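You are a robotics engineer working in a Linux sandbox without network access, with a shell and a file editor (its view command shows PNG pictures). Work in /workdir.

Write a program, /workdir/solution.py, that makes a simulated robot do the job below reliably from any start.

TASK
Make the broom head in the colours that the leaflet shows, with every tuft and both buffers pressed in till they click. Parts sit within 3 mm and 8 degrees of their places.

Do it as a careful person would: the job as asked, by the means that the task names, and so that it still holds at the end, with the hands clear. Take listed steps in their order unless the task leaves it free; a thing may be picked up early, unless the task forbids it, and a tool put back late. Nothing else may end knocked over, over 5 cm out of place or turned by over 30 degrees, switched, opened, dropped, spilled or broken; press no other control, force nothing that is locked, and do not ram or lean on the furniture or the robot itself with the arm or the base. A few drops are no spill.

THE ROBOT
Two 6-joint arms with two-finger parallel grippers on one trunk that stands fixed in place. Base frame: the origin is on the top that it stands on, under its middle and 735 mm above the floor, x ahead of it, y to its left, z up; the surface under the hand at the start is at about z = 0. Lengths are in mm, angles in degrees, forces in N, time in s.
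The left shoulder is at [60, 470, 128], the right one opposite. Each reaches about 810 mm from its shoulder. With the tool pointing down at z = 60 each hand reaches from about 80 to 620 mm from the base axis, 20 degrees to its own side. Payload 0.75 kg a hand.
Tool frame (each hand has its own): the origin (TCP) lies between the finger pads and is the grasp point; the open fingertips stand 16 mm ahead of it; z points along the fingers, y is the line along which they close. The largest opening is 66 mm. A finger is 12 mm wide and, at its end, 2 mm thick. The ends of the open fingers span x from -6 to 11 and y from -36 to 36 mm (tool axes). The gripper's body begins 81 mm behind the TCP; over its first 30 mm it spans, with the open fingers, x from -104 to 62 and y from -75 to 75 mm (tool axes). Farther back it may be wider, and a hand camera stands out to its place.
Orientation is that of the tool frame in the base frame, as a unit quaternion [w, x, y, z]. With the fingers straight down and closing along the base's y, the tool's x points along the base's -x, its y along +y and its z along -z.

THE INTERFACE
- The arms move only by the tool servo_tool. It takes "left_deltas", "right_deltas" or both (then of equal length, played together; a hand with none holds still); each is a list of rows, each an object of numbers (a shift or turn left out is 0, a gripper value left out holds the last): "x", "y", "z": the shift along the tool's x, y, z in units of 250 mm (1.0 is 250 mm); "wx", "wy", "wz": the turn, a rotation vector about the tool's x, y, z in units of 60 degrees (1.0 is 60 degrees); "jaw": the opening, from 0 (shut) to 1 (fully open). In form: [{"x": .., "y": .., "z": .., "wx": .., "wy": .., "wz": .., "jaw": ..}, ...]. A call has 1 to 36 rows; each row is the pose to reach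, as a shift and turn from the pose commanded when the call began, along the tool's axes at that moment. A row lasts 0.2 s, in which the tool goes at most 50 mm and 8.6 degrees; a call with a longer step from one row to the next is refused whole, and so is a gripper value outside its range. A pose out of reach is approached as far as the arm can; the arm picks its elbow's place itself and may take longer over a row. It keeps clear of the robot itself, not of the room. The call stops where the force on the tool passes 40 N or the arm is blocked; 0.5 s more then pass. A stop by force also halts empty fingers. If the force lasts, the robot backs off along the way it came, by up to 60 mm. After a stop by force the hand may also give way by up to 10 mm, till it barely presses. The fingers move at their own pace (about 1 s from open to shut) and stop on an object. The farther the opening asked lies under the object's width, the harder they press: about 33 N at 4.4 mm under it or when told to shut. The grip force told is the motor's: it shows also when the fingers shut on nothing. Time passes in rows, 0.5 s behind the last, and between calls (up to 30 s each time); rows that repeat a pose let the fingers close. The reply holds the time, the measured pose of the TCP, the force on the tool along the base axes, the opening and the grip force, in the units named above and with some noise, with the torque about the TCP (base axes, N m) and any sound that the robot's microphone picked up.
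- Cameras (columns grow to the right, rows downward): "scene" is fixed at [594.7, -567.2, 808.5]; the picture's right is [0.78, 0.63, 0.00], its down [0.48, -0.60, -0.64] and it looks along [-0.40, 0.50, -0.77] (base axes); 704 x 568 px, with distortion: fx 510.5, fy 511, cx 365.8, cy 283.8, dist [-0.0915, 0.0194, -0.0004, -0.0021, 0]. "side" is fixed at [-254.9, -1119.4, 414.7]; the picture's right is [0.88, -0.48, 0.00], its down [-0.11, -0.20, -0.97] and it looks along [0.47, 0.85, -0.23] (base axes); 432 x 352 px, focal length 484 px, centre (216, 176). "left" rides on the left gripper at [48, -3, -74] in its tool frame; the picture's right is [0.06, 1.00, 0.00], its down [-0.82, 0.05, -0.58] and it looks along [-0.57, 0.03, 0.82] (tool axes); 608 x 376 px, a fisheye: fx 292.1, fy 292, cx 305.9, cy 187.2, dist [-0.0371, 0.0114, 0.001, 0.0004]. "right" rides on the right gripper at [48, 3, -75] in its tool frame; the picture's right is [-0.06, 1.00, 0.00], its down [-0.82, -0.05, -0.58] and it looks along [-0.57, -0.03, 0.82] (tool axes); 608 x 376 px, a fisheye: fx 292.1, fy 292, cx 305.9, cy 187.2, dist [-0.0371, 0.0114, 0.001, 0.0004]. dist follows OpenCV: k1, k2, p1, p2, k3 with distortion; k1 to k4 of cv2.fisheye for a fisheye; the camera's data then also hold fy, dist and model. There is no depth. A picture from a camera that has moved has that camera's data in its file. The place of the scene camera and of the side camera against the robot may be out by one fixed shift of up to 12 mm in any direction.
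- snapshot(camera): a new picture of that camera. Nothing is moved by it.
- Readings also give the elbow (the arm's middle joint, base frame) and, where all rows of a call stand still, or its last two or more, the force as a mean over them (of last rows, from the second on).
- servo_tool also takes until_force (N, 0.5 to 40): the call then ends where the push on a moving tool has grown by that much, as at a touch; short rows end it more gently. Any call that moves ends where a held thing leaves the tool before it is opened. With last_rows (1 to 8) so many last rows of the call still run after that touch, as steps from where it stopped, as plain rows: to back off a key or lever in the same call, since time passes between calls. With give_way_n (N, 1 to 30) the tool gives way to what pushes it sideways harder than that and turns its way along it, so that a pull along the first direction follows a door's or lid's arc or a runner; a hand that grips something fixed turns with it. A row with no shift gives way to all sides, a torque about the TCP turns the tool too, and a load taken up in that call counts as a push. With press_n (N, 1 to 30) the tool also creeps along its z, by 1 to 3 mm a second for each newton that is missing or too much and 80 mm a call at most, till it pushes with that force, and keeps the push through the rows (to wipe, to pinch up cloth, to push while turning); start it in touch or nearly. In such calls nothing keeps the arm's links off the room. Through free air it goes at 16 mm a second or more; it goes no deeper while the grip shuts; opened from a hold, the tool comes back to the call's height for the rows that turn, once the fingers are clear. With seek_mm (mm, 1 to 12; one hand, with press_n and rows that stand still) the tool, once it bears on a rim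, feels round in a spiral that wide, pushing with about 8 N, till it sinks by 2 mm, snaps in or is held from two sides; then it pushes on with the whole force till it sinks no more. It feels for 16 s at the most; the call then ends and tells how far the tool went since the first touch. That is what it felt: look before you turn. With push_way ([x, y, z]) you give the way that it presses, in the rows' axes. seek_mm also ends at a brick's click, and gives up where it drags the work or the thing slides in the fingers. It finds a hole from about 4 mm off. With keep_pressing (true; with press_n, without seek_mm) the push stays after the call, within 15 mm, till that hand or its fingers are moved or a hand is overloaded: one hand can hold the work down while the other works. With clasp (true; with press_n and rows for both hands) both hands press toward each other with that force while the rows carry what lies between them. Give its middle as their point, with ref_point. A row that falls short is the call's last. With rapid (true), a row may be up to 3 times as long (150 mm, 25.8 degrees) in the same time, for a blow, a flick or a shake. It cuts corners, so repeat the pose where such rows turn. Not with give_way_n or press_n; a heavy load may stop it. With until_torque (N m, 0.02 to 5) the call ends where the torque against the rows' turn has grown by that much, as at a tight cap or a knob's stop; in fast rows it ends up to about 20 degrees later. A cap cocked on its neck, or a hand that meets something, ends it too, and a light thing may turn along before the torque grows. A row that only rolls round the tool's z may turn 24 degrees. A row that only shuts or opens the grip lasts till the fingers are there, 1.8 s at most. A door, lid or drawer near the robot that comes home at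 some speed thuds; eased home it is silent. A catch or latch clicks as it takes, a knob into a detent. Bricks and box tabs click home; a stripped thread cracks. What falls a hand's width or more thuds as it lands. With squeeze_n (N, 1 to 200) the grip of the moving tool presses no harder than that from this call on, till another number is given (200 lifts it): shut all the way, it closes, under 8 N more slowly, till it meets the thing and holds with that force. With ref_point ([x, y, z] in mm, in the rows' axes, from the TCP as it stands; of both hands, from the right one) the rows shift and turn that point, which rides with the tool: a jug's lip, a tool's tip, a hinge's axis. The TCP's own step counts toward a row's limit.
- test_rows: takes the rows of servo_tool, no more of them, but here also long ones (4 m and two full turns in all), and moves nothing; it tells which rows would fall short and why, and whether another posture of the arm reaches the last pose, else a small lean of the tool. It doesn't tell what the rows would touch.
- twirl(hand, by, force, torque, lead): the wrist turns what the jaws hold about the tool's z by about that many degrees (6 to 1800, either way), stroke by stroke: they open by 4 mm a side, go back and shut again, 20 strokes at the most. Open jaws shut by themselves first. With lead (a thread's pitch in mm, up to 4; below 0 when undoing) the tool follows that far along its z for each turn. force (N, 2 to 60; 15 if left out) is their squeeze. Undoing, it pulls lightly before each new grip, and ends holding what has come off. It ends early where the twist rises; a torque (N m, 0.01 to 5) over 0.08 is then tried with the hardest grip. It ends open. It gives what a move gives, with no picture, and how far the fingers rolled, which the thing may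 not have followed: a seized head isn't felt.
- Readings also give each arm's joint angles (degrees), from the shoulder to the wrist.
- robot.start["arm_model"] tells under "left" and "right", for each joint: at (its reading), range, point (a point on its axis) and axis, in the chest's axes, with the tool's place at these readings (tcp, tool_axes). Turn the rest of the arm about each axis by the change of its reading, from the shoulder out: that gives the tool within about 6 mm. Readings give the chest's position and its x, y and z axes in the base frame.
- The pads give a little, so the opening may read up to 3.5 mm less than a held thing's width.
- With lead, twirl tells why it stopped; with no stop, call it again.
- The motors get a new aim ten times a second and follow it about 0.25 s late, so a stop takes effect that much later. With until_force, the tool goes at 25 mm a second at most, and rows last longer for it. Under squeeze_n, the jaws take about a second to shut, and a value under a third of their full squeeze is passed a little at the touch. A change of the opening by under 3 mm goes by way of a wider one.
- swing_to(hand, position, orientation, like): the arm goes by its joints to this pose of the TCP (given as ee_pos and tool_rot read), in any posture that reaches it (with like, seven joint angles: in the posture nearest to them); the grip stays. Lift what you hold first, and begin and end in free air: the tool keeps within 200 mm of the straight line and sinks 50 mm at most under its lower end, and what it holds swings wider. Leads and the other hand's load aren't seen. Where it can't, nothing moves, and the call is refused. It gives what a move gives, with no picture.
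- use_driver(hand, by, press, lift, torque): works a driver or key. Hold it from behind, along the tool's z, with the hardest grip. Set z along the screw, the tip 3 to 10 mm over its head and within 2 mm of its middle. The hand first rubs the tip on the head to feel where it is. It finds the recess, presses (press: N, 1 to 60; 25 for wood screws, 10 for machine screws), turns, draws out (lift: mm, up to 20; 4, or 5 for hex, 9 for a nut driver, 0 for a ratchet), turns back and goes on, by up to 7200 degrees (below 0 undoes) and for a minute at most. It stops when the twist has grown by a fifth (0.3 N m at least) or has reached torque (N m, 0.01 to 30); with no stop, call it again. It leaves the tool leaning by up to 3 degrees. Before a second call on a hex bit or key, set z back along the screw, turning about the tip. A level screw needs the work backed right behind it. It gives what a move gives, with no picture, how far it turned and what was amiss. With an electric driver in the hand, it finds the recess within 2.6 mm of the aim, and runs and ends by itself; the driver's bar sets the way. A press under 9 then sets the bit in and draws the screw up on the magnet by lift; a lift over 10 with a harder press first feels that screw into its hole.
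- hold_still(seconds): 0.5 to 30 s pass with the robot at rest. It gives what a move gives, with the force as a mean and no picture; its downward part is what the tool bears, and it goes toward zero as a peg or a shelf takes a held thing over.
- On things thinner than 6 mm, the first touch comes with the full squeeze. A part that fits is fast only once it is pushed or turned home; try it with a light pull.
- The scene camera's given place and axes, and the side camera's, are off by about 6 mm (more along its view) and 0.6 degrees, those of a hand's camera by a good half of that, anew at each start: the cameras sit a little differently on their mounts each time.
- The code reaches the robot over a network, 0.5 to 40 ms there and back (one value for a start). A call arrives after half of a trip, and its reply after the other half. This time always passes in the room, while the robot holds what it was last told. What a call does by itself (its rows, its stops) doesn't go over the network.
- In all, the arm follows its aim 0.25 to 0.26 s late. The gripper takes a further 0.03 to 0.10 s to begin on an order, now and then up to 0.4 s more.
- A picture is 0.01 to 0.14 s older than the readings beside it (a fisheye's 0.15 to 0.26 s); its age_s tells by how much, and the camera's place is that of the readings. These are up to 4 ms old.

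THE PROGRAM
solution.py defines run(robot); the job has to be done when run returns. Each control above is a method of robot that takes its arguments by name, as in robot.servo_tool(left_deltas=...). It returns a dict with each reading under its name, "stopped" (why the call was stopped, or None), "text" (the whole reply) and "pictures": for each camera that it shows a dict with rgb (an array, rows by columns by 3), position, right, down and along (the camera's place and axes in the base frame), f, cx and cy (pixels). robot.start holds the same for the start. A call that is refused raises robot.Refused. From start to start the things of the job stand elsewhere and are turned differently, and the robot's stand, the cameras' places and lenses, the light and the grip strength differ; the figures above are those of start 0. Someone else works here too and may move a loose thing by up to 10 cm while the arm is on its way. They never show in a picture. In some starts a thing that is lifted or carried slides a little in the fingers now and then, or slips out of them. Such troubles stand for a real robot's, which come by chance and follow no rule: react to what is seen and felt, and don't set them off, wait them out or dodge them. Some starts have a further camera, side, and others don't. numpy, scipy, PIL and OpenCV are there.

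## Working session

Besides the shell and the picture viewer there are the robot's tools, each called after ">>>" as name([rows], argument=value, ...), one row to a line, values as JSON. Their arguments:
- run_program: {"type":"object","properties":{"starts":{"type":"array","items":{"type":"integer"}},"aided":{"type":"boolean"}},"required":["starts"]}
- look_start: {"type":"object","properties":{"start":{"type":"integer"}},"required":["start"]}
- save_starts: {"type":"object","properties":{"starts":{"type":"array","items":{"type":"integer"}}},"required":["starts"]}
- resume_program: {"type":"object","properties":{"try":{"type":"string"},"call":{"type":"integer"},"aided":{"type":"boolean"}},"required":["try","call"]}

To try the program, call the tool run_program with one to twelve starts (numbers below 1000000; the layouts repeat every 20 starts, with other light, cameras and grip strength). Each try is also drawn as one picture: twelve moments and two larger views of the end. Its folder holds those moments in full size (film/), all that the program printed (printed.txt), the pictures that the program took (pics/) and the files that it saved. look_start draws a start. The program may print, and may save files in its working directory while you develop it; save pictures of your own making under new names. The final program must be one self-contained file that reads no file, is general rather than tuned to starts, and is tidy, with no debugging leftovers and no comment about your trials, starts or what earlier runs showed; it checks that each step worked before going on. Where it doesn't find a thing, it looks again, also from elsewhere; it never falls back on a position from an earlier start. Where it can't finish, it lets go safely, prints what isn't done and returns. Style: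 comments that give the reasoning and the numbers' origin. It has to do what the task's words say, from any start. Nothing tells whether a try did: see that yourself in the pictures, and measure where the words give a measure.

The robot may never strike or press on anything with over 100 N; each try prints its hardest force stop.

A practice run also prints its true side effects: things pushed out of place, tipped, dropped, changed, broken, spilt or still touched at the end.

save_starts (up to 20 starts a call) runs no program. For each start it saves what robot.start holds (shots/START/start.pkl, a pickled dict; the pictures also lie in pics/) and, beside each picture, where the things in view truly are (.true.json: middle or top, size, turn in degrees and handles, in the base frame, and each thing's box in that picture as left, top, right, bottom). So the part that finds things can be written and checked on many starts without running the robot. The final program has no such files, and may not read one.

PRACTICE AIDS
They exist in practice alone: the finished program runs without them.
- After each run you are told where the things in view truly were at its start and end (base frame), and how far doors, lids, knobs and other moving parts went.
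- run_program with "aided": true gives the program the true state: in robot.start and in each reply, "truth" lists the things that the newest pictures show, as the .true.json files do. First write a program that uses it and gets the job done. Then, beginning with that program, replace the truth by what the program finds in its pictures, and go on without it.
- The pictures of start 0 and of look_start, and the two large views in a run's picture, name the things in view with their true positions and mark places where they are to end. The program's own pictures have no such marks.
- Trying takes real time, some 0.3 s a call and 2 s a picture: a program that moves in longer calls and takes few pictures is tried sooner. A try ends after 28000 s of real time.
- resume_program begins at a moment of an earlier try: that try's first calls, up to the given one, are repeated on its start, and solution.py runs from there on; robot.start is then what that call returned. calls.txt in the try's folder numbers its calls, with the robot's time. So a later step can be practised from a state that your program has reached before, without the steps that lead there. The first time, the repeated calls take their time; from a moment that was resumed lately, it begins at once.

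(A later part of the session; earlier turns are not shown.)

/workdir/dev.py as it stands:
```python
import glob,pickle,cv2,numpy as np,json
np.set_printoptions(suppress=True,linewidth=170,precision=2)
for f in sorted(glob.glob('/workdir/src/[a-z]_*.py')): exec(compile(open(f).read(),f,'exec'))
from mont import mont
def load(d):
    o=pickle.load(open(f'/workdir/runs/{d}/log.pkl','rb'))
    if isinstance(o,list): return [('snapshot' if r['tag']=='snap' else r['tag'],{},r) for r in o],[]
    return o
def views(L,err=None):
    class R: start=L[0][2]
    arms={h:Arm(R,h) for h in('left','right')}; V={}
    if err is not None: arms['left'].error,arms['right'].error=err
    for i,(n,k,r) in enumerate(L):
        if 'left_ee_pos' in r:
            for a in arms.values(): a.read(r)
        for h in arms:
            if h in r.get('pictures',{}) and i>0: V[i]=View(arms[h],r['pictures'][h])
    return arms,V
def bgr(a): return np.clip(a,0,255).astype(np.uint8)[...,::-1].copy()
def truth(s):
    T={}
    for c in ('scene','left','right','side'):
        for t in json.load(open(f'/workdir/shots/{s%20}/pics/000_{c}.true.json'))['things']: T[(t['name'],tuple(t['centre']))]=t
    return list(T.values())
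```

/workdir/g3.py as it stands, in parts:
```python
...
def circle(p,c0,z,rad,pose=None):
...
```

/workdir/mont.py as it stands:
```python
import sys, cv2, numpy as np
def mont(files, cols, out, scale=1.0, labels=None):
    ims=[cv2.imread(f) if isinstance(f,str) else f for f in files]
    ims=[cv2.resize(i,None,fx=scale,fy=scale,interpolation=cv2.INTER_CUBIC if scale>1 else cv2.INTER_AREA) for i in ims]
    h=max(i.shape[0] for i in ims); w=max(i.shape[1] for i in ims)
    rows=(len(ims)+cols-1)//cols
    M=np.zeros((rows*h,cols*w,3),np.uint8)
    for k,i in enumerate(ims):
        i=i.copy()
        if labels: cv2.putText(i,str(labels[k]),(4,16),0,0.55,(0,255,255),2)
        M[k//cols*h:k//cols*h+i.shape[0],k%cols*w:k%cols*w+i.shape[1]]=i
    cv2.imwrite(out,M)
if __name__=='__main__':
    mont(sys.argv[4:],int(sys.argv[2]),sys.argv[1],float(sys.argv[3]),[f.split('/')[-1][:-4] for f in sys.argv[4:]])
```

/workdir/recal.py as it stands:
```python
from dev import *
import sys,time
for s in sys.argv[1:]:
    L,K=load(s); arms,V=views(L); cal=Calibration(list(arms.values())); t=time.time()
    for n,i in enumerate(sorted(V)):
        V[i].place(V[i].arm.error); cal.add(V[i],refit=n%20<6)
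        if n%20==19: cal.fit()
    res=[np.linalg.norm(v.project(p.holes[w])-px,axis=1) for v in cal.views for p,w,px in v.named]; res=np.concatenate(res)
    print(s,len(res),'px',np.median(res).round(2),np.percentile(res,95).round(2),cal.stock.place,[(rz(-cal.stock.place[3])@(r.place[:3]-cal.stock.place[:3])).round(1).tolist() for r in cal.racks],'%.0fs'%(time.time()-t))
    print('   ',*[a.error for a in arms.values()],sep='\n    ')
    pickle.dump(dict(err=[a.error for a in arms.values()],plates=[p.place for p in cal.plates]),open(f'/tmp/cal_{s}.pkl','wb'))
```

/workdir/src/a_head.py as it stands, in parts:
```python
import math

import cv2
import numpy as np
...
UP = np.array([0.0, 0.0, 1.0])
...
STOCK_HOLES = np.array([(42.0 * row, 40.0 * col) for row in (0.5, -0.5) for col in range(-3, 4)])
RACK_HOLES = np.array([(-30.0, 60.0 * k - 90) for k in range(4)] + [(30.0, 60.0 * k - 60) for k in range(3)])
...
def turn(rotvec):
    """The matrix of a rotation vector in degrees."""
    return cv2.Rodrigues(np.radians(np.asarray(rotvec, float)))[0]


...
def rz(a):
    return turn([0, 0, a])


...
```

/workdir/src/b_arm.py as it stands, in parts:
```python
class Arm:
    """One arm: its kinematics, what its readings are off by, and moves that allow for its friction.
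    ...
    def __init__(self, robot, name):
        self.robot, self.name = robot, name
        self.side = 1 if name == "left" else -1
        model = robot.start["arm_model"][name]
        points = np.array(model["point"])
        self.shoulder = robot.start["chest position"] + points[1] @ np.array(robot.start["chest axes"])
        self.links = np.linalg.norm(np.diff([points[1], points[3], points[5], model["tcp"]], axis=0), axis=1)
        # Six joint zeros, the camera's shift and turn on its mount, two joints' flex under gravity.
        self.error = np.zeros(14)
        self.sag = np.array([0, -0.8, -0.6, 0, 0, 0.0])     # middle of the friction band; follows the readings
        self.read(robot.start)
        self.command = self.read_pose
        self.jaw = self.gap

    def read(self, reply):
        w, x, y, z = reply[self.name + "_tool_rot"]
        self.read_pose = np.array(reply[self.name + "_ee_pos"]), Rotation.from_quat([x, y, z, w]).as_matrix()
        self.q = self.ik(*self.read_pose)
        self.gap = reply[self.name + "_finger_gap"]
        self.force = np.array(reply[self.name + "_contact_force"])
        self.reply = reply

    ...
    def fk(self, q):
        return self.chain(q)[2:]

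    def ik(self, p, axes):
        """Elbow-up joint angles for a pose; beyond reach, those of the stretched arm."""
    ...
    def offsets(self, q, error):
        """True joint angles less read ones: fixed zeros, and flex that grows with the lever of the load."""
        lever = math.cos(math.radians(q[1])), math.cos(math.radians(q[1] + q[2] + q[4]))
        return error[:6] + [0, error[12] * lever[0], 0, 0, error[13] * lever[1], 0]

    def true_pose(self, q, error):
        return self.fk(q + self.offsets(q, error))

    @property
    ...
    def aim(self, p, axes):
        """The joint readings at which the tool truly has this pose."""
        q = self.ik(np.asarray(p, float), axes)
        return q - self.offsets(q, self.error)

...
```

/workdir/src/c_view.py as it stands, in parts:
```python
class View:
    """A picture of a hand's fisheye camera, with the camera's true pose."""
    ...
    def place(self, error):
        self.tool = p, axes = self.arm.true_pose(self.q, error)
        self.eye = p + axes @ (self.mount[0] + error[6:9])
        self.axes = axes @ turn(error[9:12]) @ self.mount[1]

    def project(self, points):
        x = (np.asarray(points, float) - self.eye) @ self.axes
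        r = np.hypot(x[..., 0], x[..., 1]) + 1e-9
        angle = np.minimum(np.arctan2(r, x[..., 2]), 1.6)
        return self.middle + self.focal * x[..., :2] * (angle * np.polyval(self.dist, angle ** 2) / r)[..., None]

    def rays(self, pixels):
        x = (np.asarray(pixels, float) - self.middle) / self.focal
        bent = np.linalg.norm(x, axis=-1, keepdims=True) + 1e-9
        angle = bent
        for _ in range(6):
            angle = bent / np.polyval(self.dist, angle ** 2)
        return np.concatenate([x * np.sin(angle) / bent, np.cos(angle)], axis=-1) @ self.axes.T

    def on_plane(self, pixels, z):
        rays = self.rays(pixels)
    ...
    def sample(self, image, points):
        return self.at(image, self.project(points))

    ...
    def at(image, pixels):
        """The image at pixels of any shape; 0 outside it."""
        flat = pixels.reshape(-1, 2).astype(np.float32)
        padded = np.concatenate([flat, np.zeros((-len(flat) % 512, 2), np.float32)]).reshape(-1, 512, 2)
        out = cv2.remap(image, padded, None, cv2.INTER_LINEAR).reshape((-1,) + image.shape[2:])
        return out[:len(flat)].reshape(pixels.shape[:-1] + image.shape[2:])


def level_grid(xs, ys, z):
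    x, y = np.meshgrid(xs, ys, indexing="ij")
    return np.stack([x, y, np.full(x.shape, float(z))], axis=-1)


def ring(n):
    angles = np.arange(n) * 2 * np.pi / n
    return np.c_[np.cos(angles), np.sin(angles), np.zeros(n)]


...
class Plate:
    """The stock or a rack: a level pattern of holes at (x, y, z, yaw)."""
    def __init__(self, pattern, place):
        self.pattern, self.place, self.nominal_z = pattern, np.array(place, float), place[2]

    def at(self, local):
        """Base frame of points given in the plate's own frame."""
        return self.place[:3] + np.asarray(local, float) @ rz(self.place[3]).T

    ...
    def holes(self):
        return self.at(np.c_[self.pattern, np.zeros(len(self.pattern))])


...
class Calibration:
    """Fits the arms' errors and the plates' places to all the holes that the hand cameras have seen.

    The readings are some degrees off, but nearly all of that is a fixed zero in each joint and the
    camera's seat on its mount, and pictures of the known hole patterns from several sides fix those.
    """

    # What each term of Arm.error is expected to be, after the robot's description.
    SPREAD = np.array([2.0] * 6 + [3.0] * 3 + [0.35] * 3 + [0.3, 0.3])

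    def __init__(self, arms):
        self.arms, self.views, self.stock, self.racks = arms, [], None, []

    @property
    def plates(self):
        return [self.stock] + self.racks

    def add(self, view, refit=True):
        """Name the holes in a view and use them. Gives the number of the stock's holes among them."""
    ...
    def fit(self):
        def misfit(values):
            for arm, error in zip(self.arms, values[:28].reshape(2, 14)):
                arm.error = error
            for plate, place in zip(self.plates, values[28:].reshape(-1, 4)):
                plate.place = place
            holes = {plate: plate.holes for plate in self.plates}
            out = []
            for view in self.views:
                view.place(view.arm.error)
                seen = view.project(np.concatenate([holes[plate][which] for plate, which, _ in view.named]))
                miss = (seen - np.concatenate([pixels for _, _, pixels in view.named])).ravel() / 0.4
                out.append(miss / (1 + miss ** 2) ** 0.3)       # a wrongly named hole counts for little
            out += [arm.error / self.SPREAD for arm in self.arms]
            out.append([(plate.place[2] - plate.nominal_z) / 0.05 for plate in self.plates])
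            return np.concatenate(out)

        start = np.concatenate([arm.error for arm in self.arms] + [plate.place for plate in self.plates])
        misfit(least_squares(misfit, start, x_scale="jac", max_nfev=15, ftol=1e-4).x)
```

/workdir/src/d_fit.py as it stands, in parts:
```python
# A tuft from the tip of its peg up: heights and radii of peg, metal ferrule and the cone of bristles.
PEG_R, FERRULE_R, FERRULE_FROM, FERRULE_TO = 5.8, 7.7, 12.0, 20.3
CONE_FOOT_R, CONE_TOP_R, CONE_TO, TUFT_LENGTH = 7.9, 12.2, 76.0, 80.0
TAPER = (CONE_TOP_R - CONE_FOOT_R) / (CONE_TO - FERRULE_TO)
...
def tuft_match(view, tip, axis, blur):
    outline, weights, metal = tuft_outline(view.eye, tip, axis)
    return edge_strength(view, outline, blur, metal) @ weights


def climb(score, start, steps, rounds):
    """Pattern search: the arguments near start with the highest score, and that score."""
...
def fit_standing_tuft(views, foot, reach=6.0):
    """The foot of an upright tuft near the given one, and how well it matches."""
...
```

```bash
cd /workdir && cat > m4.py <<'E'
from dev import *
import sys
def prep(s):
    L,K=load(s); C=pickle.load(open(f'/tmp/cal_{s}.pkl','rb')); arms,V=views(L,C['err']); cal=Calibration(list(arms.values()))
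    cal.stock=Plate(STOCK_HOLES,C['plates'][0]); cal.racks=[Plate(RACK_HOLES,p) for p in C['plates'][1:]]
    cal.views=[type('x',(),dict(arm=a))() for a in arms.values()]
    for i in sorted(V): cal.add(V[i],refit=False)
    cal.views=cal.views[2:]; return arms,cal
for s in sys.argv[1:]:
    arms,cal=prep(s); print(s)
    for a in arms.values():
        vs=[v for v in cal.views if v.arm is a]; e0=a.error.copy(); sh=a.shoulder.copy(); ln=a.links.copy(); f0=vs[0].focal.copy(); m0=vs[0].middle.copy(); d0=vs[0].dist.copy(); off0=Arm.offsets
        def res(x,which):
            y=np.zeros(18); y[which]=x[14:]
            a.shoulder=sh+y[:3]; a.links=ln+y[3:6]; out=[]
            for v in vs:
                v.focal=f0*(1+y[6]/100); v.middle=m0+y[7:9]; v.dist=d0+[0,0,0,y[9]/100,0]; q=v.q
                v.q=q+np.array([y[10]*q[0]/100,y[11]*q[1]/100,y[12]*(q[2]-90)/100+y[16]*np.cos(np.radians(q[1]+q[2])),y[13]*q[3]/100,y[14]*(q[4]-90)/100,y[15]*q[5]/100]); v.place(x[:14]); v.q=q
                out+=[(v.project(p.holes[w])-px).ravel() for p,w,px in v.named]
            return np.r_[np.concatenate(out),x[:14]/cal.SPREAD*.3,x[14:]*.03]
        row=[]
        for name,w in dict(none=[],shoulder=[0,1,2],links=[3,4,5],f=[6],pp=[7,8],fk=[6,9],gain=[10,11,12,13,14,15],flex=[16]).items():
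            r=least_squares(res,np.r_[e0,np.zeros(len(w))],args=(w,),loss='soft_l1',f_scale=.5,x_scale='jac',max_nfev=8); row.append('%s %.2f %s'%(name,np.median(np.linalg.norm(r.fun[:-14-len(w)].reshape(-1,2),axis=1)),r.x[14:].round(1)))
        print('  ',a.name,'; '.join(row))
E
(python3 m4.py 009_start{2,14} > /tmp/o1 & python3 m4.py 009_start{17,3} > /tmp/o2; wait); cat /tmp/o1 /tmp/o2
```

```text
009_start2
   left none 0.56 []; shoulder 0.41 [-0.6 -1.5  2.4]; links 0.45 [1.5 3.3 0. ]; f 0.55 [-0.1]; pp 0.56 [ 0.6 -0.6]; fk 0.56 [-0.1  0. ]; gain 0.41 [-0.3 -1.   0.2  0.6 -0.2  0.1]; flex 0.56 [0.7]
   right none 0.41 []; shoulder 0.31 [-0.4  1.2  2.7]; links 0.30 [2.  1.  0.5]; f 0.41 [-0.]; pp 0.41 [ 0.4 -0.7]; fk 0.41 [-0.1  0. ]; gain 0.28 [-0.2 -0.2  0.4  0.4 -0.1  0.2]; flex 0.41 [1.1]
009_start14
   left none 0.36 []; shoulder 0.24 [ 0.4  0.6 -4.4]; links 0.28 [-1.3 -1.2 -2.7]; f 0.36 [-0.]; pp 0.36 [1.7 0.5]; fk 0.36 [ 0.6 -0.4]; gain 0.27 [ 0.1 -0.2 -0.1 -0.7  0.4 -0.1]; flex 0.35 [-0.7]
   right none 0.36 []; shoulder 0.27 [ 0.4 -0.8 -4.4]; links 0.28 [-0.9 -2.   1.2]; f 0.36 [0.2]; pp 0.35 [-1.3  1. ]; fk 0.34 [ 0.7 -0.3]; gain 0.29 [ 0.1  0.  -0.3 -0.9 -0.1 -0.1]; flex 0.35 [-0.8]
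009_start17
   left none 0.45 []; shoulder 0.29 [ 0.  -2.  -0.3]; links 0.31 [2.2 0.1 0.8]; f 0.45 [-0.2]; pp 0.45 [-1.4  0.2]; fk 0.46 [-0.  -0.1]; gain 0.27 [-0.4 -0.   0.6  0.3  0.5  0. ]; flex 0.45 [0.7]
   right none 0.28 []; shoulder 0.22 [-0.2  0.6  1.1]; links 0.22 [0.9 1.1 5.1]; f 0.28 [0.1]; pp 0.28 [ 0.7 -0. ]; fk 0.28 [ 0.2 -0. ]; gain 0.22 [-0.1  0.1  0.1  0.2 -0.2  0. ]; flex 0.28 [0.6]
009_start3
   left none 0.20 []; shoulder 0.20 [0.  0.2 0.2]; links 0.20 [-0.2  0.5  4.4]; f 0.20 [-0.1]; pp 0.20 [ 0.4 -0.4]; fk 0.21 [-0.2  0. ]; gain 0.20 [ 0.   0.  -0.   0.1 -0.  -0. ]; flex 0.20 [-0.7]
   right none 0.19 []; shoulder 0.17 [ 0.  -0.2 -1.3]; links 0.18 [-0.1 -0.9  2.6]; f 0.19 [0.1]; pp 0.20 [-0.3  0.4]; fk 0.19 [ 0.3 -0.1]; gain 0.16 [ 0.1  0.4 -0.2 -0.4 -0.5 -0. ]; flex 0.19 [0.6]
```

```bash
cd /workdir && python3 - <<'E'
import re
s=open('src/b_arm.py').read()
s=s.replace("""        # Six joint zeros, the camera's shift and turn on its mount, two joints' flex under gravity.
        self.error = np.zeros(14)""","""        # Six joint zeros, the camera's shift and turn on its mount, two joints' flex, the shoulder's shift.
        self.error = np.zeros(17)""")
s=s.replace("""        return self.fk(q + self.offsets(q, error))
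""","""        p, axes = self.fk(q + self.offsets(q, error))
        return p + error[14:], axes
""")
s=s.replace("q = self.ik(np.asarray(p, float), axes)\n        return q - self","q = self.ik(p - self.error[14:], axes)\n        return q - self")
open('src/b_arm.py','w').write(s)
s=open('src/c_view.py').read()
s=s.replace("[0.35] * 3 + [0.3, 0.3])","[0.35] * 3 + [0.3, 0.3] + [1.5, 1.5, 4.0])")
s=s.replace("""            for arm, error in zip(self.arms, values[:28].reshape(2, 14)):
                arm.error = error
            for plate, place in zip(self.plates, values[28:].reshape(-1, 4)):
                plate.place = place
""","""            for arm, error in zip(self.arms, values[:34].reshape(2, -1)):
                arm.error = error
            for plate, place in zip(self.plates, values[34:].reshape(-1, 3)):
                plate.place[[0, 1, 3]] = place      # heights are reckoned from the plates
""")
s=s.replace("""            out.append([(plate.place[2] - plate.nominal_z) / 0.05 for plate in self.plates])
""","")
s=s.replace("[plate.place for plate in self.plates])\n        misfit","[plate.place[[0, 1, 3]] for plate in self.plates])\n        misfit")
s=s.replace("self.pattern, self.place, self.nominal_z = pattern, np.array(place, float), place[2]","self.pattern, self.place = pattern, np.array(place, float)")
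open('src/c_view.py','w').write(s)
s=open('dev.py').read()
s=s.replace("arms['left'].error,arms['right'].error=err","arms['left'].error,arms['right'].error=[np.r_[e,np.zeros(17-len(e))] for e in err]")
open('dev.py','w').write(s)
E
(python3 recal.py 009_start{1,2,3,5,8} > /tmp/o1 & python3 recal.py 009_start{9,11,14,16,17} > /tmp/o2; wait); cat /tmp/o1 /tmp/o2 | grep -v '^ *$' | cut -c1-130
```

```text
009_start1 451 px 0.19 0.42 [259.74 -38.47  36.    -1.05] [[125.1, 229.9, -12.0], [125.0, -230.0, -12.0]] 23s
    [-1.22 -0.23 -0.49  0.32 -2.08  0.42 -0.32 -0.81 -3.19  0.01 -0.06  0.01  0.06 -0.12 -0.08  0.51 -4.15]
    [-1.23  0.41  0.13  0.56  2.1   0.72  7.5  -0.84 -5.71 -0.01 -0.42  0.04  0.01 -0.02  0.08 -0.51  1.56]
009_start2 454 px 0.21 0.63 [213.82  17.59  36.    -0.32] [[125.0, 230.1, -12.0], [125.1, -230.0, -12.0]] 20s
    [-2.22  0.48  0.13  6.24 -2.62  0.41  4.72 -0.84 -1.33  0.09 -0.26  0.02  0.12 -0.08 -0.1  -2.58  0.76]
    [-0.84 -0.31  0.4   1.73 -0.85  3.48  1.66 -0.41 -0.35  0.32 -0.09  0.12 -0.03  0.06  0.1   2.58  0.43]
009_start3 403 px 0.17 0.41 [259.84  62.98  36.    -0.5 ] [[125.0, 229.9, -12.0], [125.0, -230.0, -12.0]] 23s
    [-0.64  0.36  0.01  0.03 -1.42 -8.02 -2.7  -0.19  4.73  0.16 -0.19 -0.23  0.06 -0.1  -0.03  0.42  0.52]
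    [-0.22  0.28 -0.53 -1.06  2.15 -0.7  -0.05  0.17  2.88  0.15 -0.19 -0.03 -0.02  0.05  0.03 -0.42 -0.71]
009_start5 456 px 0.18 0.4 [254.28  64.84  36.    -0.  ] [[125.0, 230.0, -12.0], [125.1, -230.1, -12.0]] 22s
    [ 0.72  0.03  0.09 -2.36  1.22 -0.97  2.98  2.18 -0.74  0.2   0.15 -0.06  0.02 -0.04  0.02  1.12  0.49]
    [-0.22  0.08  0.21  1.08  1.12  0.88 -1.34  1.13 -0.5   0.55 -0.48  0.03  0.04  0.02 -0.02 -1.12  1.11]
009_start8 414 px 0.18 0.35 [210.72  63.82  36.     0.26] [[124.9, 230.1, -12.0], [125.0, -230.0, -12.0]] 21s
    [ 1.33 -0.03  0.21 -3.57 -0.29  1.8  -7.1  -3.72  1.83 -0.12 -0.06  0.09  0.02 -0.02  0.08  0.75  0.93]
    [ 0.86  0.21 -0.3  -2.   -0.26 -3.5  -3.64 -3.88  7.84  0.04 -0.24 -0.08 -0.17  0.08 -0.07 -0.75 -0.58]
009_start9 423 px 0.2 0.47 [211.97  13.36  36.    -0.39] [[124.8, 230.0, -12.0], [125.1, -229.9, -12.0]] 26s
    [ 0.09 -0.03 -0.26 -1.55 -1.28  0.85  1.58  4.47 -2.74 -0.14 -0.16 -0.03  0.08 -0.03 -0.    0.46 -1.46]
    [-0.12  0.6   0.37 -0.85 -0.88 -1.58 -0.51  2.69  2.28 -0.05 -0.28 -0.09  0.01  0.04  0.   -0.46  3.02]
009_start11 409 px 0.19 0.44 [262.37 -34.35  36.     0.53] [[124.9, 230.0, -12.0], [125.0, -230.0, -12.0]] 20s
    [ 1.16  0.21  0.05 -2.06  0.46  2.96  0.26  1.88 -4.22 -0.01 -0.11  0.05  0.01  0.01  0.04  0.66  1.07]
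    [-0.04  0.25  0.26  1.49 -2.8  -1.82 -0.9  -0.26  0.69  0.22  0.11 -0.07  0.14 -0.08 -0.04 -0.66  1.6 ]
009_start14 453 px 0.19 0.48 [257.06  64.2   36.    -0.03] [[125.1, 230.1, -12.0], [125.1, -230.0, -12.0]] 21s
    [ 1.16 -0.57  0.01 -3.76  0.69 -1.41 -0.07  0.73 -3.09  0.12  0.14 -0.07 -0.02 -0.19  0.02  1.36 -3.62]
    [-0.53 -0.32 -0.27  1.32  1.71 -1.12 -2.38  0.17  1.69 -0.03  0.01 -0.03 -0.11 -0.   -0.02 -1.36 -2.53]
009_start16 479 px 0.19 0.51 [202.53  15.7   36.     0.42] [[124.9, 229.9, -12.0], [125.1, -230.0, -12.0]] 23s
    [ 1.81 -0.32  0.28 -4.11  2.46 -0.6  -0.03  0.64 -6.79  0.27  0.21 -0.02  0.24 -0.1   0.06  1.49 -0.7 ]
    [-0.14  0.36  0.06  1.75  1.01 -0.38  4.08 -0.84 -3.15  0.16 -0.2   0.01  0.04  0.01 -0.06 -1.49  1.96]
009_start17 433 px 0.18 0.41 [213.1  -37.12  36.    -0.76] [[125.0, 230.1, -12.0], [125.0, -230.1, -12.0]] 20s
    [-1.04  0.11 -0.65  1.32 -2.26 -0.66  1.92 -0.51 -0.93 -0.18  0.01 -0.01  0.02 -0.02 -0.03 -2.24 -2.7 ]
    [ 0.23  0.28 -0.11 -3.22  1.03 -4.26 -4.33  2.72  4.89  0.07  0.19 -0.17 -0.05  0.06  0.03  2.24  0.18]
```

```bash
cd /workdir && sed -i 's/\[1.5, 1.5, 4.0\])/[2.0, 3.0, 4.0])/' src/c_view.py && cat >> dev.py <<'E'
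def scene(s):
    L,K=load(s); C=pickle.load(open(f'/tmp/cal_{s}.pkl','rb')); arms,V=views(L,C['err'])
    T={}
    for n,k,r in L:
        for t in r.get('truth',[]): T[(t['name'],tuple(t['centre']))]=t
    return arms,list(V.values()),Plate(STOCK_HOLES,C['plates'][0]),[Plate(RACK_HOLES,p) for p in C['plates'][1:]],list(T.values())
E
cat > m5.py <<'E'
from dev import *
FINGER=[(16,-1,10,0,2),(0,-6,12,0,6),(-20,-10,17,0,10),(-45,-17,26,0,16),(-62,-22,32,0,26)]
def boxes(g):
    return [[(x,y+g/2,z) for z,x0,x1,y0,y1 in FINGER for x in(x0,x1) for y in(y0,y1)],
            [(x,y+g/2,z) for z in(-48,-75) for x in(-22,24) for y in(2,38)]]
def clear(v):
    m=np.zeros((376,608),np.uint8); cv2.circle(m,tuple(v.middle.astype(int)),300,1,-1); p,A=v.tool
    for b in boxes(v.gap):
        for s in(1,-1):
            b_=np.array(b)*[1,s,1]; t=np.linspace(0,1,5)[:,None,None,None]; pts=(b_[:,None]*t+b_[None]*(1-t)).reshape(-1,3)
            pts=pts[(pts-[48,0,-74])@[-.57,0,.82]>5]
            cv2.fillConvexPoly(m,cv2.convexHull(v.project(p+pts@A.T).astype(np.int32)),0)
    return m
if __name__=='__main__':
    out=[]
    for s in (8,2):
        arms,V,st,racks,T=scene(f'009_start{s}')
        for v in (V[8],V[30]):
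            im=bgr(v.rgb); cv2.drawContours(im,cv2.findContours(clear(v),cv2.RETR_LIST,cv2.CHAIN_APPROX_NONE)[0],-1,(0,255,0),1); out.append(im)
    L,K=load('005_start0'); _,W=views(L,K[0][2]['err'])
    for v in (W[43],W[49]):
        im=bgr(v.rgb); cv2.drawContours(im,cv2.findContours(clear(v),cv2.RETR_LIST,cv2.CHAIN_APPROX_NONE)[0],-1,(0,255,0),1); out.append(im)
    mont(out,2,'v/a.png')
E
python3 m5.py
```

```text
(no output)
```

View /workdir/v/a.png

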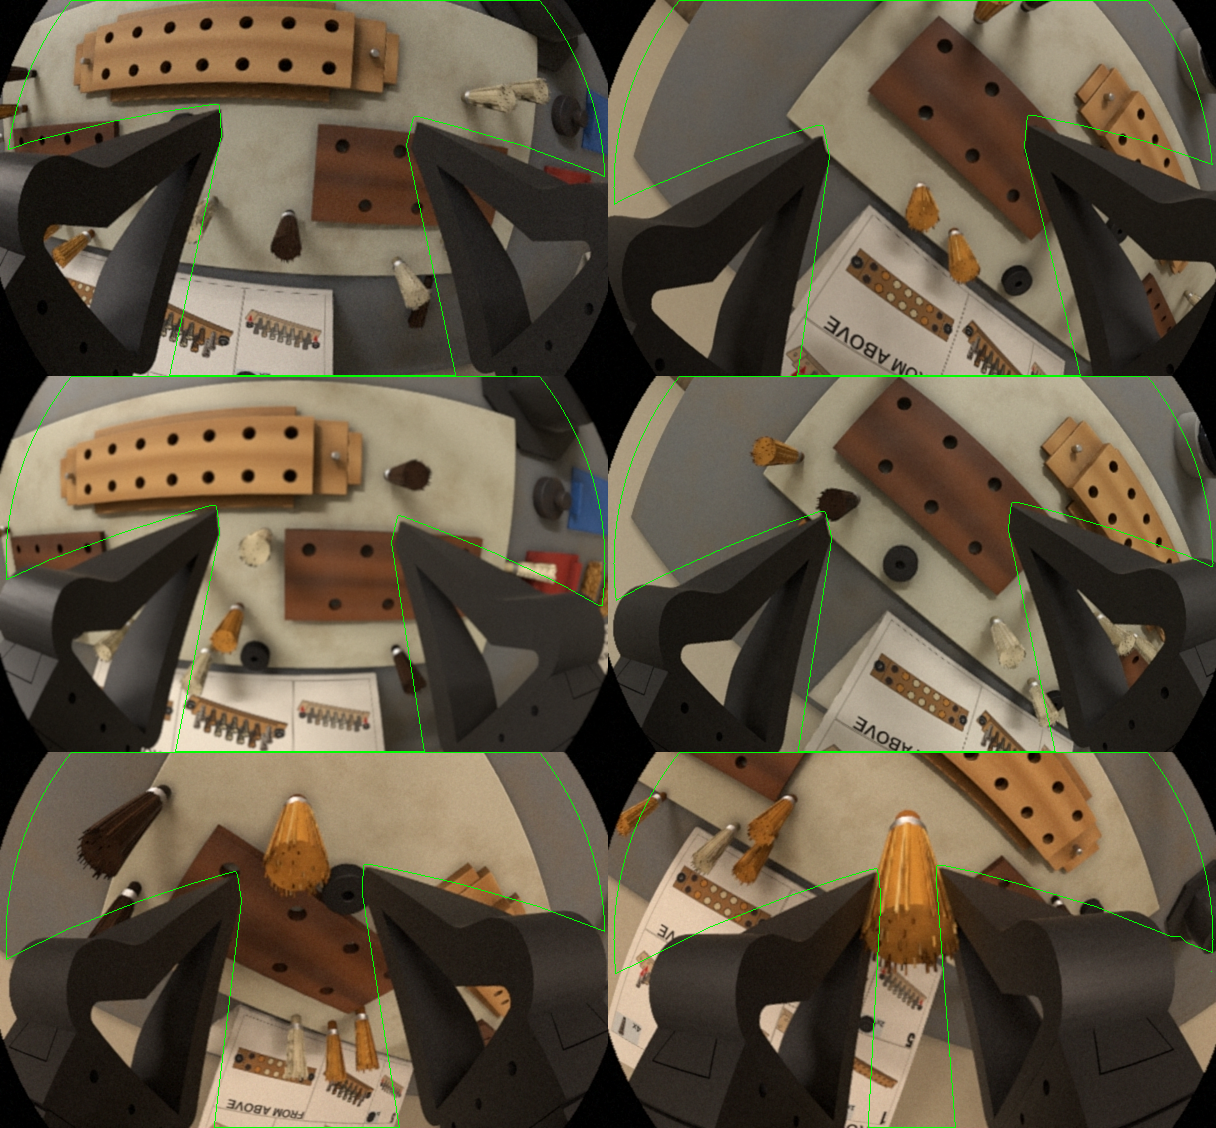

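```bash
cd /workdir && python3 - <<'E'
s=open('src/c_view.py').read()
s=s.replace('''        self.axes = axes @ turn(error[9:12]) @ self.mount[1]

''','''        self.axes = axes @ turn(error[9:12]) @ self.mount[1]

    @cached_property
    def clear(self):
        """1 where the picture shows the scene, 0 on the fingers and outside the lens's circle."""
        mask = np.zeros(self.rgb.shape[:2], np.uint8)
        cv2.circle(mask, self.middle.astype(int), int(1.04 * self.focal[0]), 1, -1)
        corners = np.array([(x, y + self.gap / 2, z) for z, xs, ys in ((16, (-1, 10), (0, 2)), (-62, (-22, 33), (0, 36)))
                            for x in xs for y in ys])
        share = np.linspace(0, 1, 6)[:, None, None, None]
        edges = (share * corners[:, None] + (1 - share) * corners).reshape(-1, 3)
        for side in (1, -1):
            pixels = self.project(self.tool[0] + (edges * [1, side, 1]) @ self.tool[1].T)
            cv2.fillConvexPoly(mask, cv2.convexHull(pixels.astype(np.int32)), 0)
        return cv2.erode(mask, np.ones((7, 7))).astype(np.float32)

''')
open('src/c_view.py','w').write(s)
s=open('src/a_head.py').read()
s=s.replace("import math\n","import math\nfrom functools import cached_property\n")
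open('src/a_head.py','w').write(s)
E
cat > m6.py <<'E'
from dev import *
arms,V,st,racks,T=scene('009_start8')
def ortho(z,res=1.):
    P=st.at(level_grid(np.arange(330,-130,-res),np.arange(620,-520,-res),z-36))
    A=np.array([np.where((v.sample(v.clear,P)>.9)[...,None]&(np.linalg.norm(P-v.eye,axis=2)<420)[...,None],v.sample(v.rgb,P),np.nan) for v in V]); im=bgr(np.nan_to_num(np.nanmedian(A,0)))
    for x in range(-100,301,50): cv2.line(im,(0,330-x),(20,330-x),(0,255,0)); cv2.putText(im,str(x),(22,334-x),0,.4,(0,255,0))
    for y in range(-500,601,50): cv2.line(im,(620-y,440),(620-y,460),(0,255,0)); cv2.putText(im,str(y),(606-y,436),0,.35,(0,255,0))
    return im
mont([ortho(12),ortho(24)],1,'v/a.png',1.25)
E
python3 m6.py 2>/dev/null
```

```text
(no output)
```

View /workdir/v/a.png

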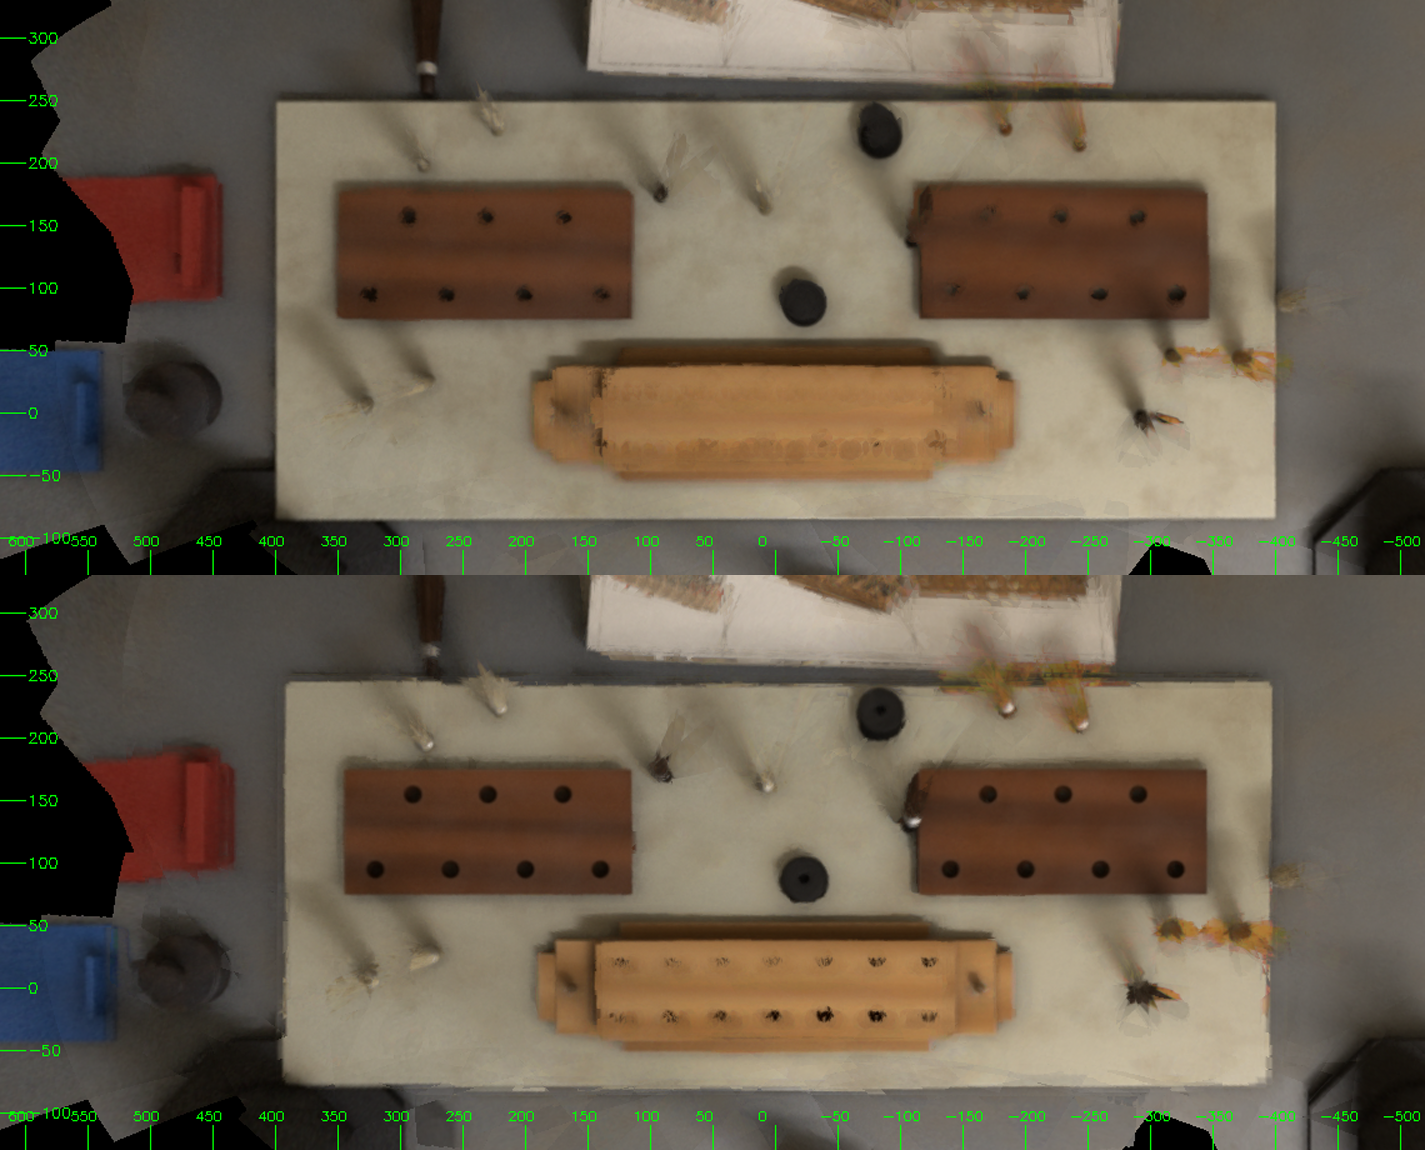

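```bash
cd /workdir
cat > m7.py <<'E'
from dev import *
import dev
G=dev.__dict__
def good(V,foot):
    out=[]
    for v in V:
        d=foot+[0,0,40]-v.eye
        if np.linalg.norm(d)<330 and v.sample(v.clear,foot+np.array([0,14,40,80])[:,None]*UP).min()>.9 and -d[2]/np.linalg.norm(d)<.95: out.append(v)
    return out
G.update(PEG_R=6.,FERRULE_R=7.9,FERRULE_FROM=14.3,FERRULE_TO=21.8,CONE_FOOT_R=8.,CONE_TOP_R=12.3,CONE_TO=78.)
items=[]
for s in (3,8,11):
    arms,V,st,racks,T=scene(f'009_start{s}'); D=[]
    for t in T:
        if 'tuft' in t['name'] and t['tilt']<3:
            f=np.r_[t['centre'][:2],t['foot_top_z'][0]]; vs=good(V,f)
            if len(vs)<2: print('few',t['name'],f); continue
            g,m=fit_standing_tuft(vs,f); items.append((t['name'],vs,g)); D.append(np.r_[g[:2]-f[:2],m,len(vs)])
    print(s,np.mean(D,0),np.std(D,0),np.min(D,0))
names=['PEG_R','FERRULE_R','FERRULE_FROM','FERRULE_TO','CONE_FOOT_R','CONE_TOP_R','CONE_TO']
for col in('cream','golden','dark'):
    def sc(x):
        G.update(zip(names,x)); G['TAPER']=(x[5]-x[4])/(x[6]-x[3])
        return np.mean([tuft_match(v,f,UP,.8) for n,vs,f in items if col in n for v in vs])
    print(col,climb(sc,[6,7.9,14.3,21.8,8,12.3,78],[.4,.4,1,1,.4,.4,2],2))
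E
python3 m7.py
```

```text
3 [ 1.02 -3.35 11.4   6.  ] [1.76 0.98 3.41 2.22] [-1.65 -4.5   7.6   3.  ]
8 [ 1.47 -0.82 11.59  6.15] [1.21 0.49 3.62 1.61] [-0.45 -1.5   7.04  3.  ]
few dark brown tuft [484. -32.  12.]
11 [ 1.84  1.88 12.31  6.67] [1.93 0.43 3.4  2.81] [-1.05  1.2   6.91  2.  ]
cream (array([ 5.4,  6.9, 11.8, 22.8,  8. , 12.7, 78. ]), np.float64(8.438372236730904))
golden (array([ 4.6,  6.7, 11.3, 23.3,  7.8, 12.3, 78. ]), np.float64(15.571552576472232))
dark (array([ 4.8,  7.9, 13.3, 23.3,  7.6, 12.3, 76. ]), np.float64(15.684460359153858))
```

```bash
cd /workdir && python3 - <<'E'
s=open('src/d_fit.py').read()
s=s.replace("PEG_R, FERRULE_R, FERRULE_FROM, FERRULE_TO = 5.8, 7.7, 12.0, 20.3","PEG_R, FERRULE_R, FERRULE_FROM, FERRULE_TO = 5.7, 7.7, 13.5, 22.0").replace("7.9, 12.2, 76.0, 80.0","7.9, 12.3, 78.0, 80.0")
open('src/d_fit.py','w').write(s)
E
cat > m8.py <<'E'
from dev import *
from m7g import good
import sys
def matcol(v,st):
    P=st.at(level_grid(np.arange(-75,245,12.),np.arange(-390,391,12.),-24)).reshape(-1,3); l=(P-st.place[:3])@rz(st.place[3])
    free=~((abs(l[:,0])<70)&(abs(l[:,1])<205))&~((abs(l[:,0]-125)<62)&(abs(abs(l[:,1])-230)<127))
    P=P[free]; P=P[(v.sample(v.clear,P)>.9)&(np.linalg.norm(P-v.eye,axis=1)<450)]
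    return np.median(v.sample(v.rgb,P),0),len(P)
def feats(v,st):
    m,n=matcol(v,st); x=cv2.GaussianBlur(v.rgb,(0,0),1)/m+.02; r,g,b=np.log(x).transpose(2,0,1)
    y=np.log((v.rgb/m).mean(2)+.1); hp=cv2.GaussianBlur(y,(0,0),.7)-cv2.GaussianBlur(y,(0,0),1.8)
    return np.dstack([(r+g+b)/3,r-g,g-b,cv2.GaussianBlur(abs(hp),(0,0),2)]).astype(np.float32),m,n
if __name__=='__main__':
  S={}
  for s in sys.argv[1:]:
    arms,V,st,racks,T=scene(f'009_start{s}'); F={v:feats(v,st) for v in V}; print(s,'mat',np.min([F[v][1] for v in V],0),np.max([F[v][1] for v in V],0),'n',min(F[v][2] for v in V))
    GT=[]
    for t in T:
        if 'tuft' in t['name'] and t['tilt']<3:
            f=np.r_[t['centre'][:2],t['foot_top_z'][0]]; vs=good(V,f)
            if len(vs)<2: continue
            g,m=fit_standing_tuft(vs,f); GT.append((t,g))
            for v in vs: S.setdefault((t['name'][:4],s),[]).append(v.sample(F[v][0],g+np.array([[x,y,h] for h in range(35,80,4) for x,y in((0,0),(4,0),(-4,0),(0,4),(0,-4))])))
    off=np.median([g[:2]-t['centre'][:2] for t,g in GT],0)
    def add(n,P):
        for v in V:
            Q=P[(v.sample(v.clear,P)>.9)&(np.linalg.norm(P-v.eye,axis=1)<330)]
            if len(Q): S.setdefault((n,s),[]).append(v.sample(F[v][0],Q))
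    for t in T:
        if 'buffer' in t['name']: add('buff',np.r_[t['centre'][:2]+off,28]+ring(12)*10)
    g=lambda xs,ys,z: st.at(level_grid(xs,ys,z-36)).reshape(-1,3)
    add('mat',g(np.arange(-78,-60,4.),np.arange(-380,380,10.),12)); add('mat',g(np.arange(190,240,10.),np.arange(-380,380,10.),12)); add('stock',g([-32,-8,0,8,32],np.arange(-130,130,5.),36)); add('rack',g([82,110,125,140,168],np.r_[130:330:5,-330:-130:5],24)); add('table',g(np.arange(0,250,10.),np.arange(-480,-420,10.),0))
  for (n,s),x in sorted(S.items()):
    x=np.concatenate(x); p=np.percentile(x,[10,50,90],axis=0); print('%5s %2s'%(n,s),'  '.join('%5.2f %5.2f %5.2f |'%tuple(p[:,k]*[1,1,1,10][k]) for k in range(4)))
E
sed -n '1p;4,9p' m7.py > m7g.py; (python3 m8.py 2 9 16 > /tmp/o1 & python3 m8.py 5 14 17 > /tmp/o2; wait); cat /tmp/o1 /tmp/o2 | sort -k1,1 -s
```

```text
  mat 16 -0.29  0.01  0.23 |  -0.02  0.00  0.04 |  -0.04  0.00  0.06 |   0.02  0.04  0.33 |
  mat  2 -0.23  0.04  0.21 |  -0.01 -0.00  0.02 |  -0.05 -0.01  0.03 |   0.03  0.04  0.26 |
  mat  9 -0.25  0.03  0.26 |  -0.03 -0.00  0.03 |  -0.04 -0.00  0.03 |   0.04  0.06  0.29 |
  mat 14 -0.15  0.08  0.26 |  -0.03 -0.00  0.02 |  -0.05 -0.02  0.03 |   0.02  0.04  0.21 |
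  mat 17 -0.25  0.01  0.26 |  -0.02 -0.00  0.02 |  -0.03 -0.00  0.03 |   0.03  0.05  0.32 |
  mat  5 -0.14  0.08  0.23 |  -0.02 -0.00  0.02 |  -0.04 -0.02  0.02 |   0.02  0.05  0.21 |
 buff 16 -1.47 -1.35 -1.14 |  -0.02 -0.00  0.02 |  -0.12 -0.09 -0.06 |   0.16  0.27  0.63 |
 buff  2 -1.51 -1.41 -1.30 |  -0.00  0.01  0.03 |  -0.08 -0.06 -0.03 |   0.16  0.25  0.46 |
 buff  9 -1.55 -1.38 -1.26 |   0.00  0.02  0.06 |  -0.09 -0.06  0.00 |   0.21  0.34  0.62 |
 buff 14 -1.52 -1.36 -1.10 |  -0.02  0.01  0.04 |  -0.12 -0.08 -0.03 |   0.10  0.20  0.48 |
 buff 17 -1.43 -1.29 -1.14 |  -0.01  0.01  0.03 |  -0.12 -0.08 -0.05 |   0.16  0.40  0.85 |
 buff  5 -1.45 -1.30 -1.16 |   0.00  0.03  0.05 |  -0.10 -0.07 -0.04 |   0.18  0.26  0.43 |
 crea 16 -0.41 -0.06  0.09 |   0.02  0.04  0.08 |   0.03  0.08  0.13 |   0.16  0.28  0.48 |
 crea  2 -0.37  0.01  0.17 |   0.03  0.04  0.08 |   0.03  0.07  0.13 |   0.12  0.20  0.35 |
 crea  9 -0.38 -0.01  0.12 |   0.02  0.04  0.08 |   0.04  0.07  0.13 |   0.13  0.25  0.48 |
 crea 14 -0.27 -0.02  0.23 |   0.01  0.04  0.07 |   0.01  0.06  0.11 |   0.12  0.22  0.45 |
 crea 17 -0.33 -0.02  0.12 |   0.01  0.03  0.06 |   0.02  0.07  0.12 |   0.13  0.22  0.39 |
 crea  5 -0.39  0.02  0.20 |   0.01  0.04  0.08 |   0.00  0.06  0.13 |   0.16  0.28  0.48 |
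 dark 16 -1.94 -1.61 -1.29 |   0.22  0.32  0.39 |   0.11  0.25  0.37 |   0.19  0.37  0.64 |
 dark  2 -1.79 -1.57 -1.36 |   0.25  0.33  0.36 |   0.16  0.25  0.31 |   0.14  0.24  0.39 |
 dark  9 -2.05 -1.66 -1.46 |   0.25  0.35  0.43 |   0.15  0.29  0.41 |   0.20  0.35  0.58 |
 dark 14 -1.89 -1.57 -1.27 |   0.22  0.31  0.39 |   0.05  0.25  0.37 |   0.18  0.34  0.55 |
 dark 17 -2.08 -1.68 -1.43 |   0.26  0.36  0.43 |   0.15  0.31  0.44 |   0.20  0.34  0.57 |
 dark  5 -1.89 -1.63 -1.37 |   0.26  0.35  0.42 |   0.15  0.29  0.41 |   0.20  0.33  0.52 |
 gold 16 -0.89 -0.59 -0.39 |   0.31  0.36  0.40 |   0.60  0.71  0.82 |   0.17  0.33  0.57 |
 gold  2 -1.03 -0.67 -0.46 |   0.33  0.36  0.40 |   0.59  0.71  0.81 |   0.17  0.33  0.56 |
 gold  9 -1.00 -0.57 -0.31 |   0.31  0.36  0.41 |   0.60  0.73  0.92 |   0.22  0.41  0.64 |
 gold 14 -0.93 -0.55 -0.36 |   0.32  0.37  0.41 |   0.65  0.76  0.87 |   0.17  0.34  0.64 |
 gold 17 -0.87 -0.59 -0.38 |   0.31  0.36  0.39 |   0.63  0.75  0.87 |   0.18  0.33  0.53 |
 gold  5 -0.82 -0.52 -0.33 |   0.29  0.34  0.38 |   0.58  0.69  0.81 |   0.15  0.27  0.52 |
 rack 16 -1.00 -0.84 -0.67 |   0.31  0.39  0.44 |   0.10  0.23  0.33 |   0.04  0.07  0.12 |
 rack  2 -1.00 -0.84 -0.70 |   0.32  0.39  0.43 |   0.11  0.24  0.32 |   0.05  0.07  0.12 |
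 rack  9 -1.09 -0.88 -0.71 |   0.32  0.40  0.45 |   0.11  0.25  0.37 |   0.08  0.12  0.20 |
 rack 14 -1.06 -0.89 -0.73 |   0.35  0.41  0.45 |   0.16  0.27  0.36 |   0.05  0.06  0.11 |
 rack 17 -1.00 -0.84 -0.69 |   0.31  0.39  0.44 |   0.10  0.24  0.35 |   0.06  0.09  0.14 |
 rack  5 -1.06 -0.89 -0.74 |   0.34  0.41  0.45 |   0.16  0.27  0.36 |   0.05  0.09  0.15 |
14 mat [102.27  87.33  65.04] [151.62 137.   108.78] n 104
16 mat [121.39 114.28  93.76] [218.98 194.2  153.13] n 101
17 mat [110.98  95.34  72.9 ] [177.76 159.2  126.02] n 101
2 mat [139.1  126.38  98.95] [199.36 184.85 152.2 ] n 109
5 mat [131.19 110.31  83.15] [189.98 167.23 132.05] n 101
9 mat [120.7  104.89  79.77] [177.42 160.79 128.57] n 106
stock 16 -0.32 -0.18 -0.05 |   0.22  0.25  0.29 |   0.24  0.32  0.37 |   0.04  0.06  0.19 |
stock  2 -0.31 -0.18 -0.05 |   0.21  0.24  0.28 |   0.24  0.32  0.38 |   0.04  0.06  0.17 |
stock  9 -0.29 -0.17 -0.04 |   0.22  0.25  0.29 |   0.24  0.32  0.37 |   0.05  0.08  0.20 |
stock 14 -0.33 -0.17 -0.04 |   0.21  0.25  0.29 |   0.23  0.32  0.39 |   0.04  0.05  0.18 |
stock 17 -0.27 -0.16 -0.05 |   0.22  0.25  0.29 |   0.23  0.32  0.38 |   0.04  0.07  0.18 |
stock  5 -0.32 -0.19 -0.07 |   0.22  0.25  0.28 |   0.25  0.33  0.39 |   0.04  0.07  0.18 |
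table 16 -1.25 -0.49 -0.37 |  -0.03 -0.01  0.16 |  -0.12 -0.10  0.04 |   0.02  0.03  0.53 |
table  2 -0.49 -0.43 -0.31 |  -0.03 -0.02 -0.01 |  -0.11 -0.10 -0.08 |   0.04  0.04  0.06 |
table  9 -0.50 -0.42 -0.29 |  -0.03 -0.02 -0.01 |  -0.13 -0.12 -0.09 |   0.06  0.08  0.10 |
table 14 -0.44 -0.38 -0.25 |  -0.05 -0.02 -0.01 |  -0.13 -0.11 -0.09 |   0.03  0.03  0.04 |
table 17 -0.39 -0.31 -0.22 |  -0.04 -0.03 -0.01 |  -0.14 -0.13 -0.10 |   0.03  0.04  0.05 |
table  5 -0.48 -0.41 -0.28 |  -0.03 -0.02 -0.01 |  -0.12 -0.10 -0.08 |   0.03  0.03  0.04 |
```

```bash
cd /workdir && cat > m9.py <<'E'
from dev import *
from m8 import feats
def above(x,lo,hi): return np.clip((x-lo)/(hi-lo),0,1)
def evid(v,st):
    f=feats(v,st)[0]; L,a,b,T=f.transpose(2,0,1)
    cream=above(a+b,.02,.07)*above(a+b,.34,.26)*above(a,-.01,.015)*above(b,-.03,.01)*above(L,-.85,-.55)*above(T,.008,.016)
    gold=above(b,.42,.56)*above(a,.6,.5)*above(L,-1.7,-1.4)
    dark=above(L,-1.05,-1.35)*above(a,.12,.2)*above(a,.6,.5)*above(b,.62,.5)
    black=above(L,-.85,-1.1)*above(a,.14,.08)
    return np.dstack([cream,gold,dark,black])
if __name__=='__main__':
    out=[]
    for s,i in ((2,8),(2,28),(9,7),(16,31),(17,13)):
        arms,V,st,racks,T=scene(f'009_start{s}'); v=V[i]; E=evid(v,st)*v.clear[...,None]
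        out+=[bgr(v.rgb)[:300],bgr(E@np.array([[255,255,255],[255,160,0],[200,0,0],[0,80,255]]))[:300]]
    mont(out,2,'v/a.png')
E
python3 m9.py
```

```text
(no output)
```

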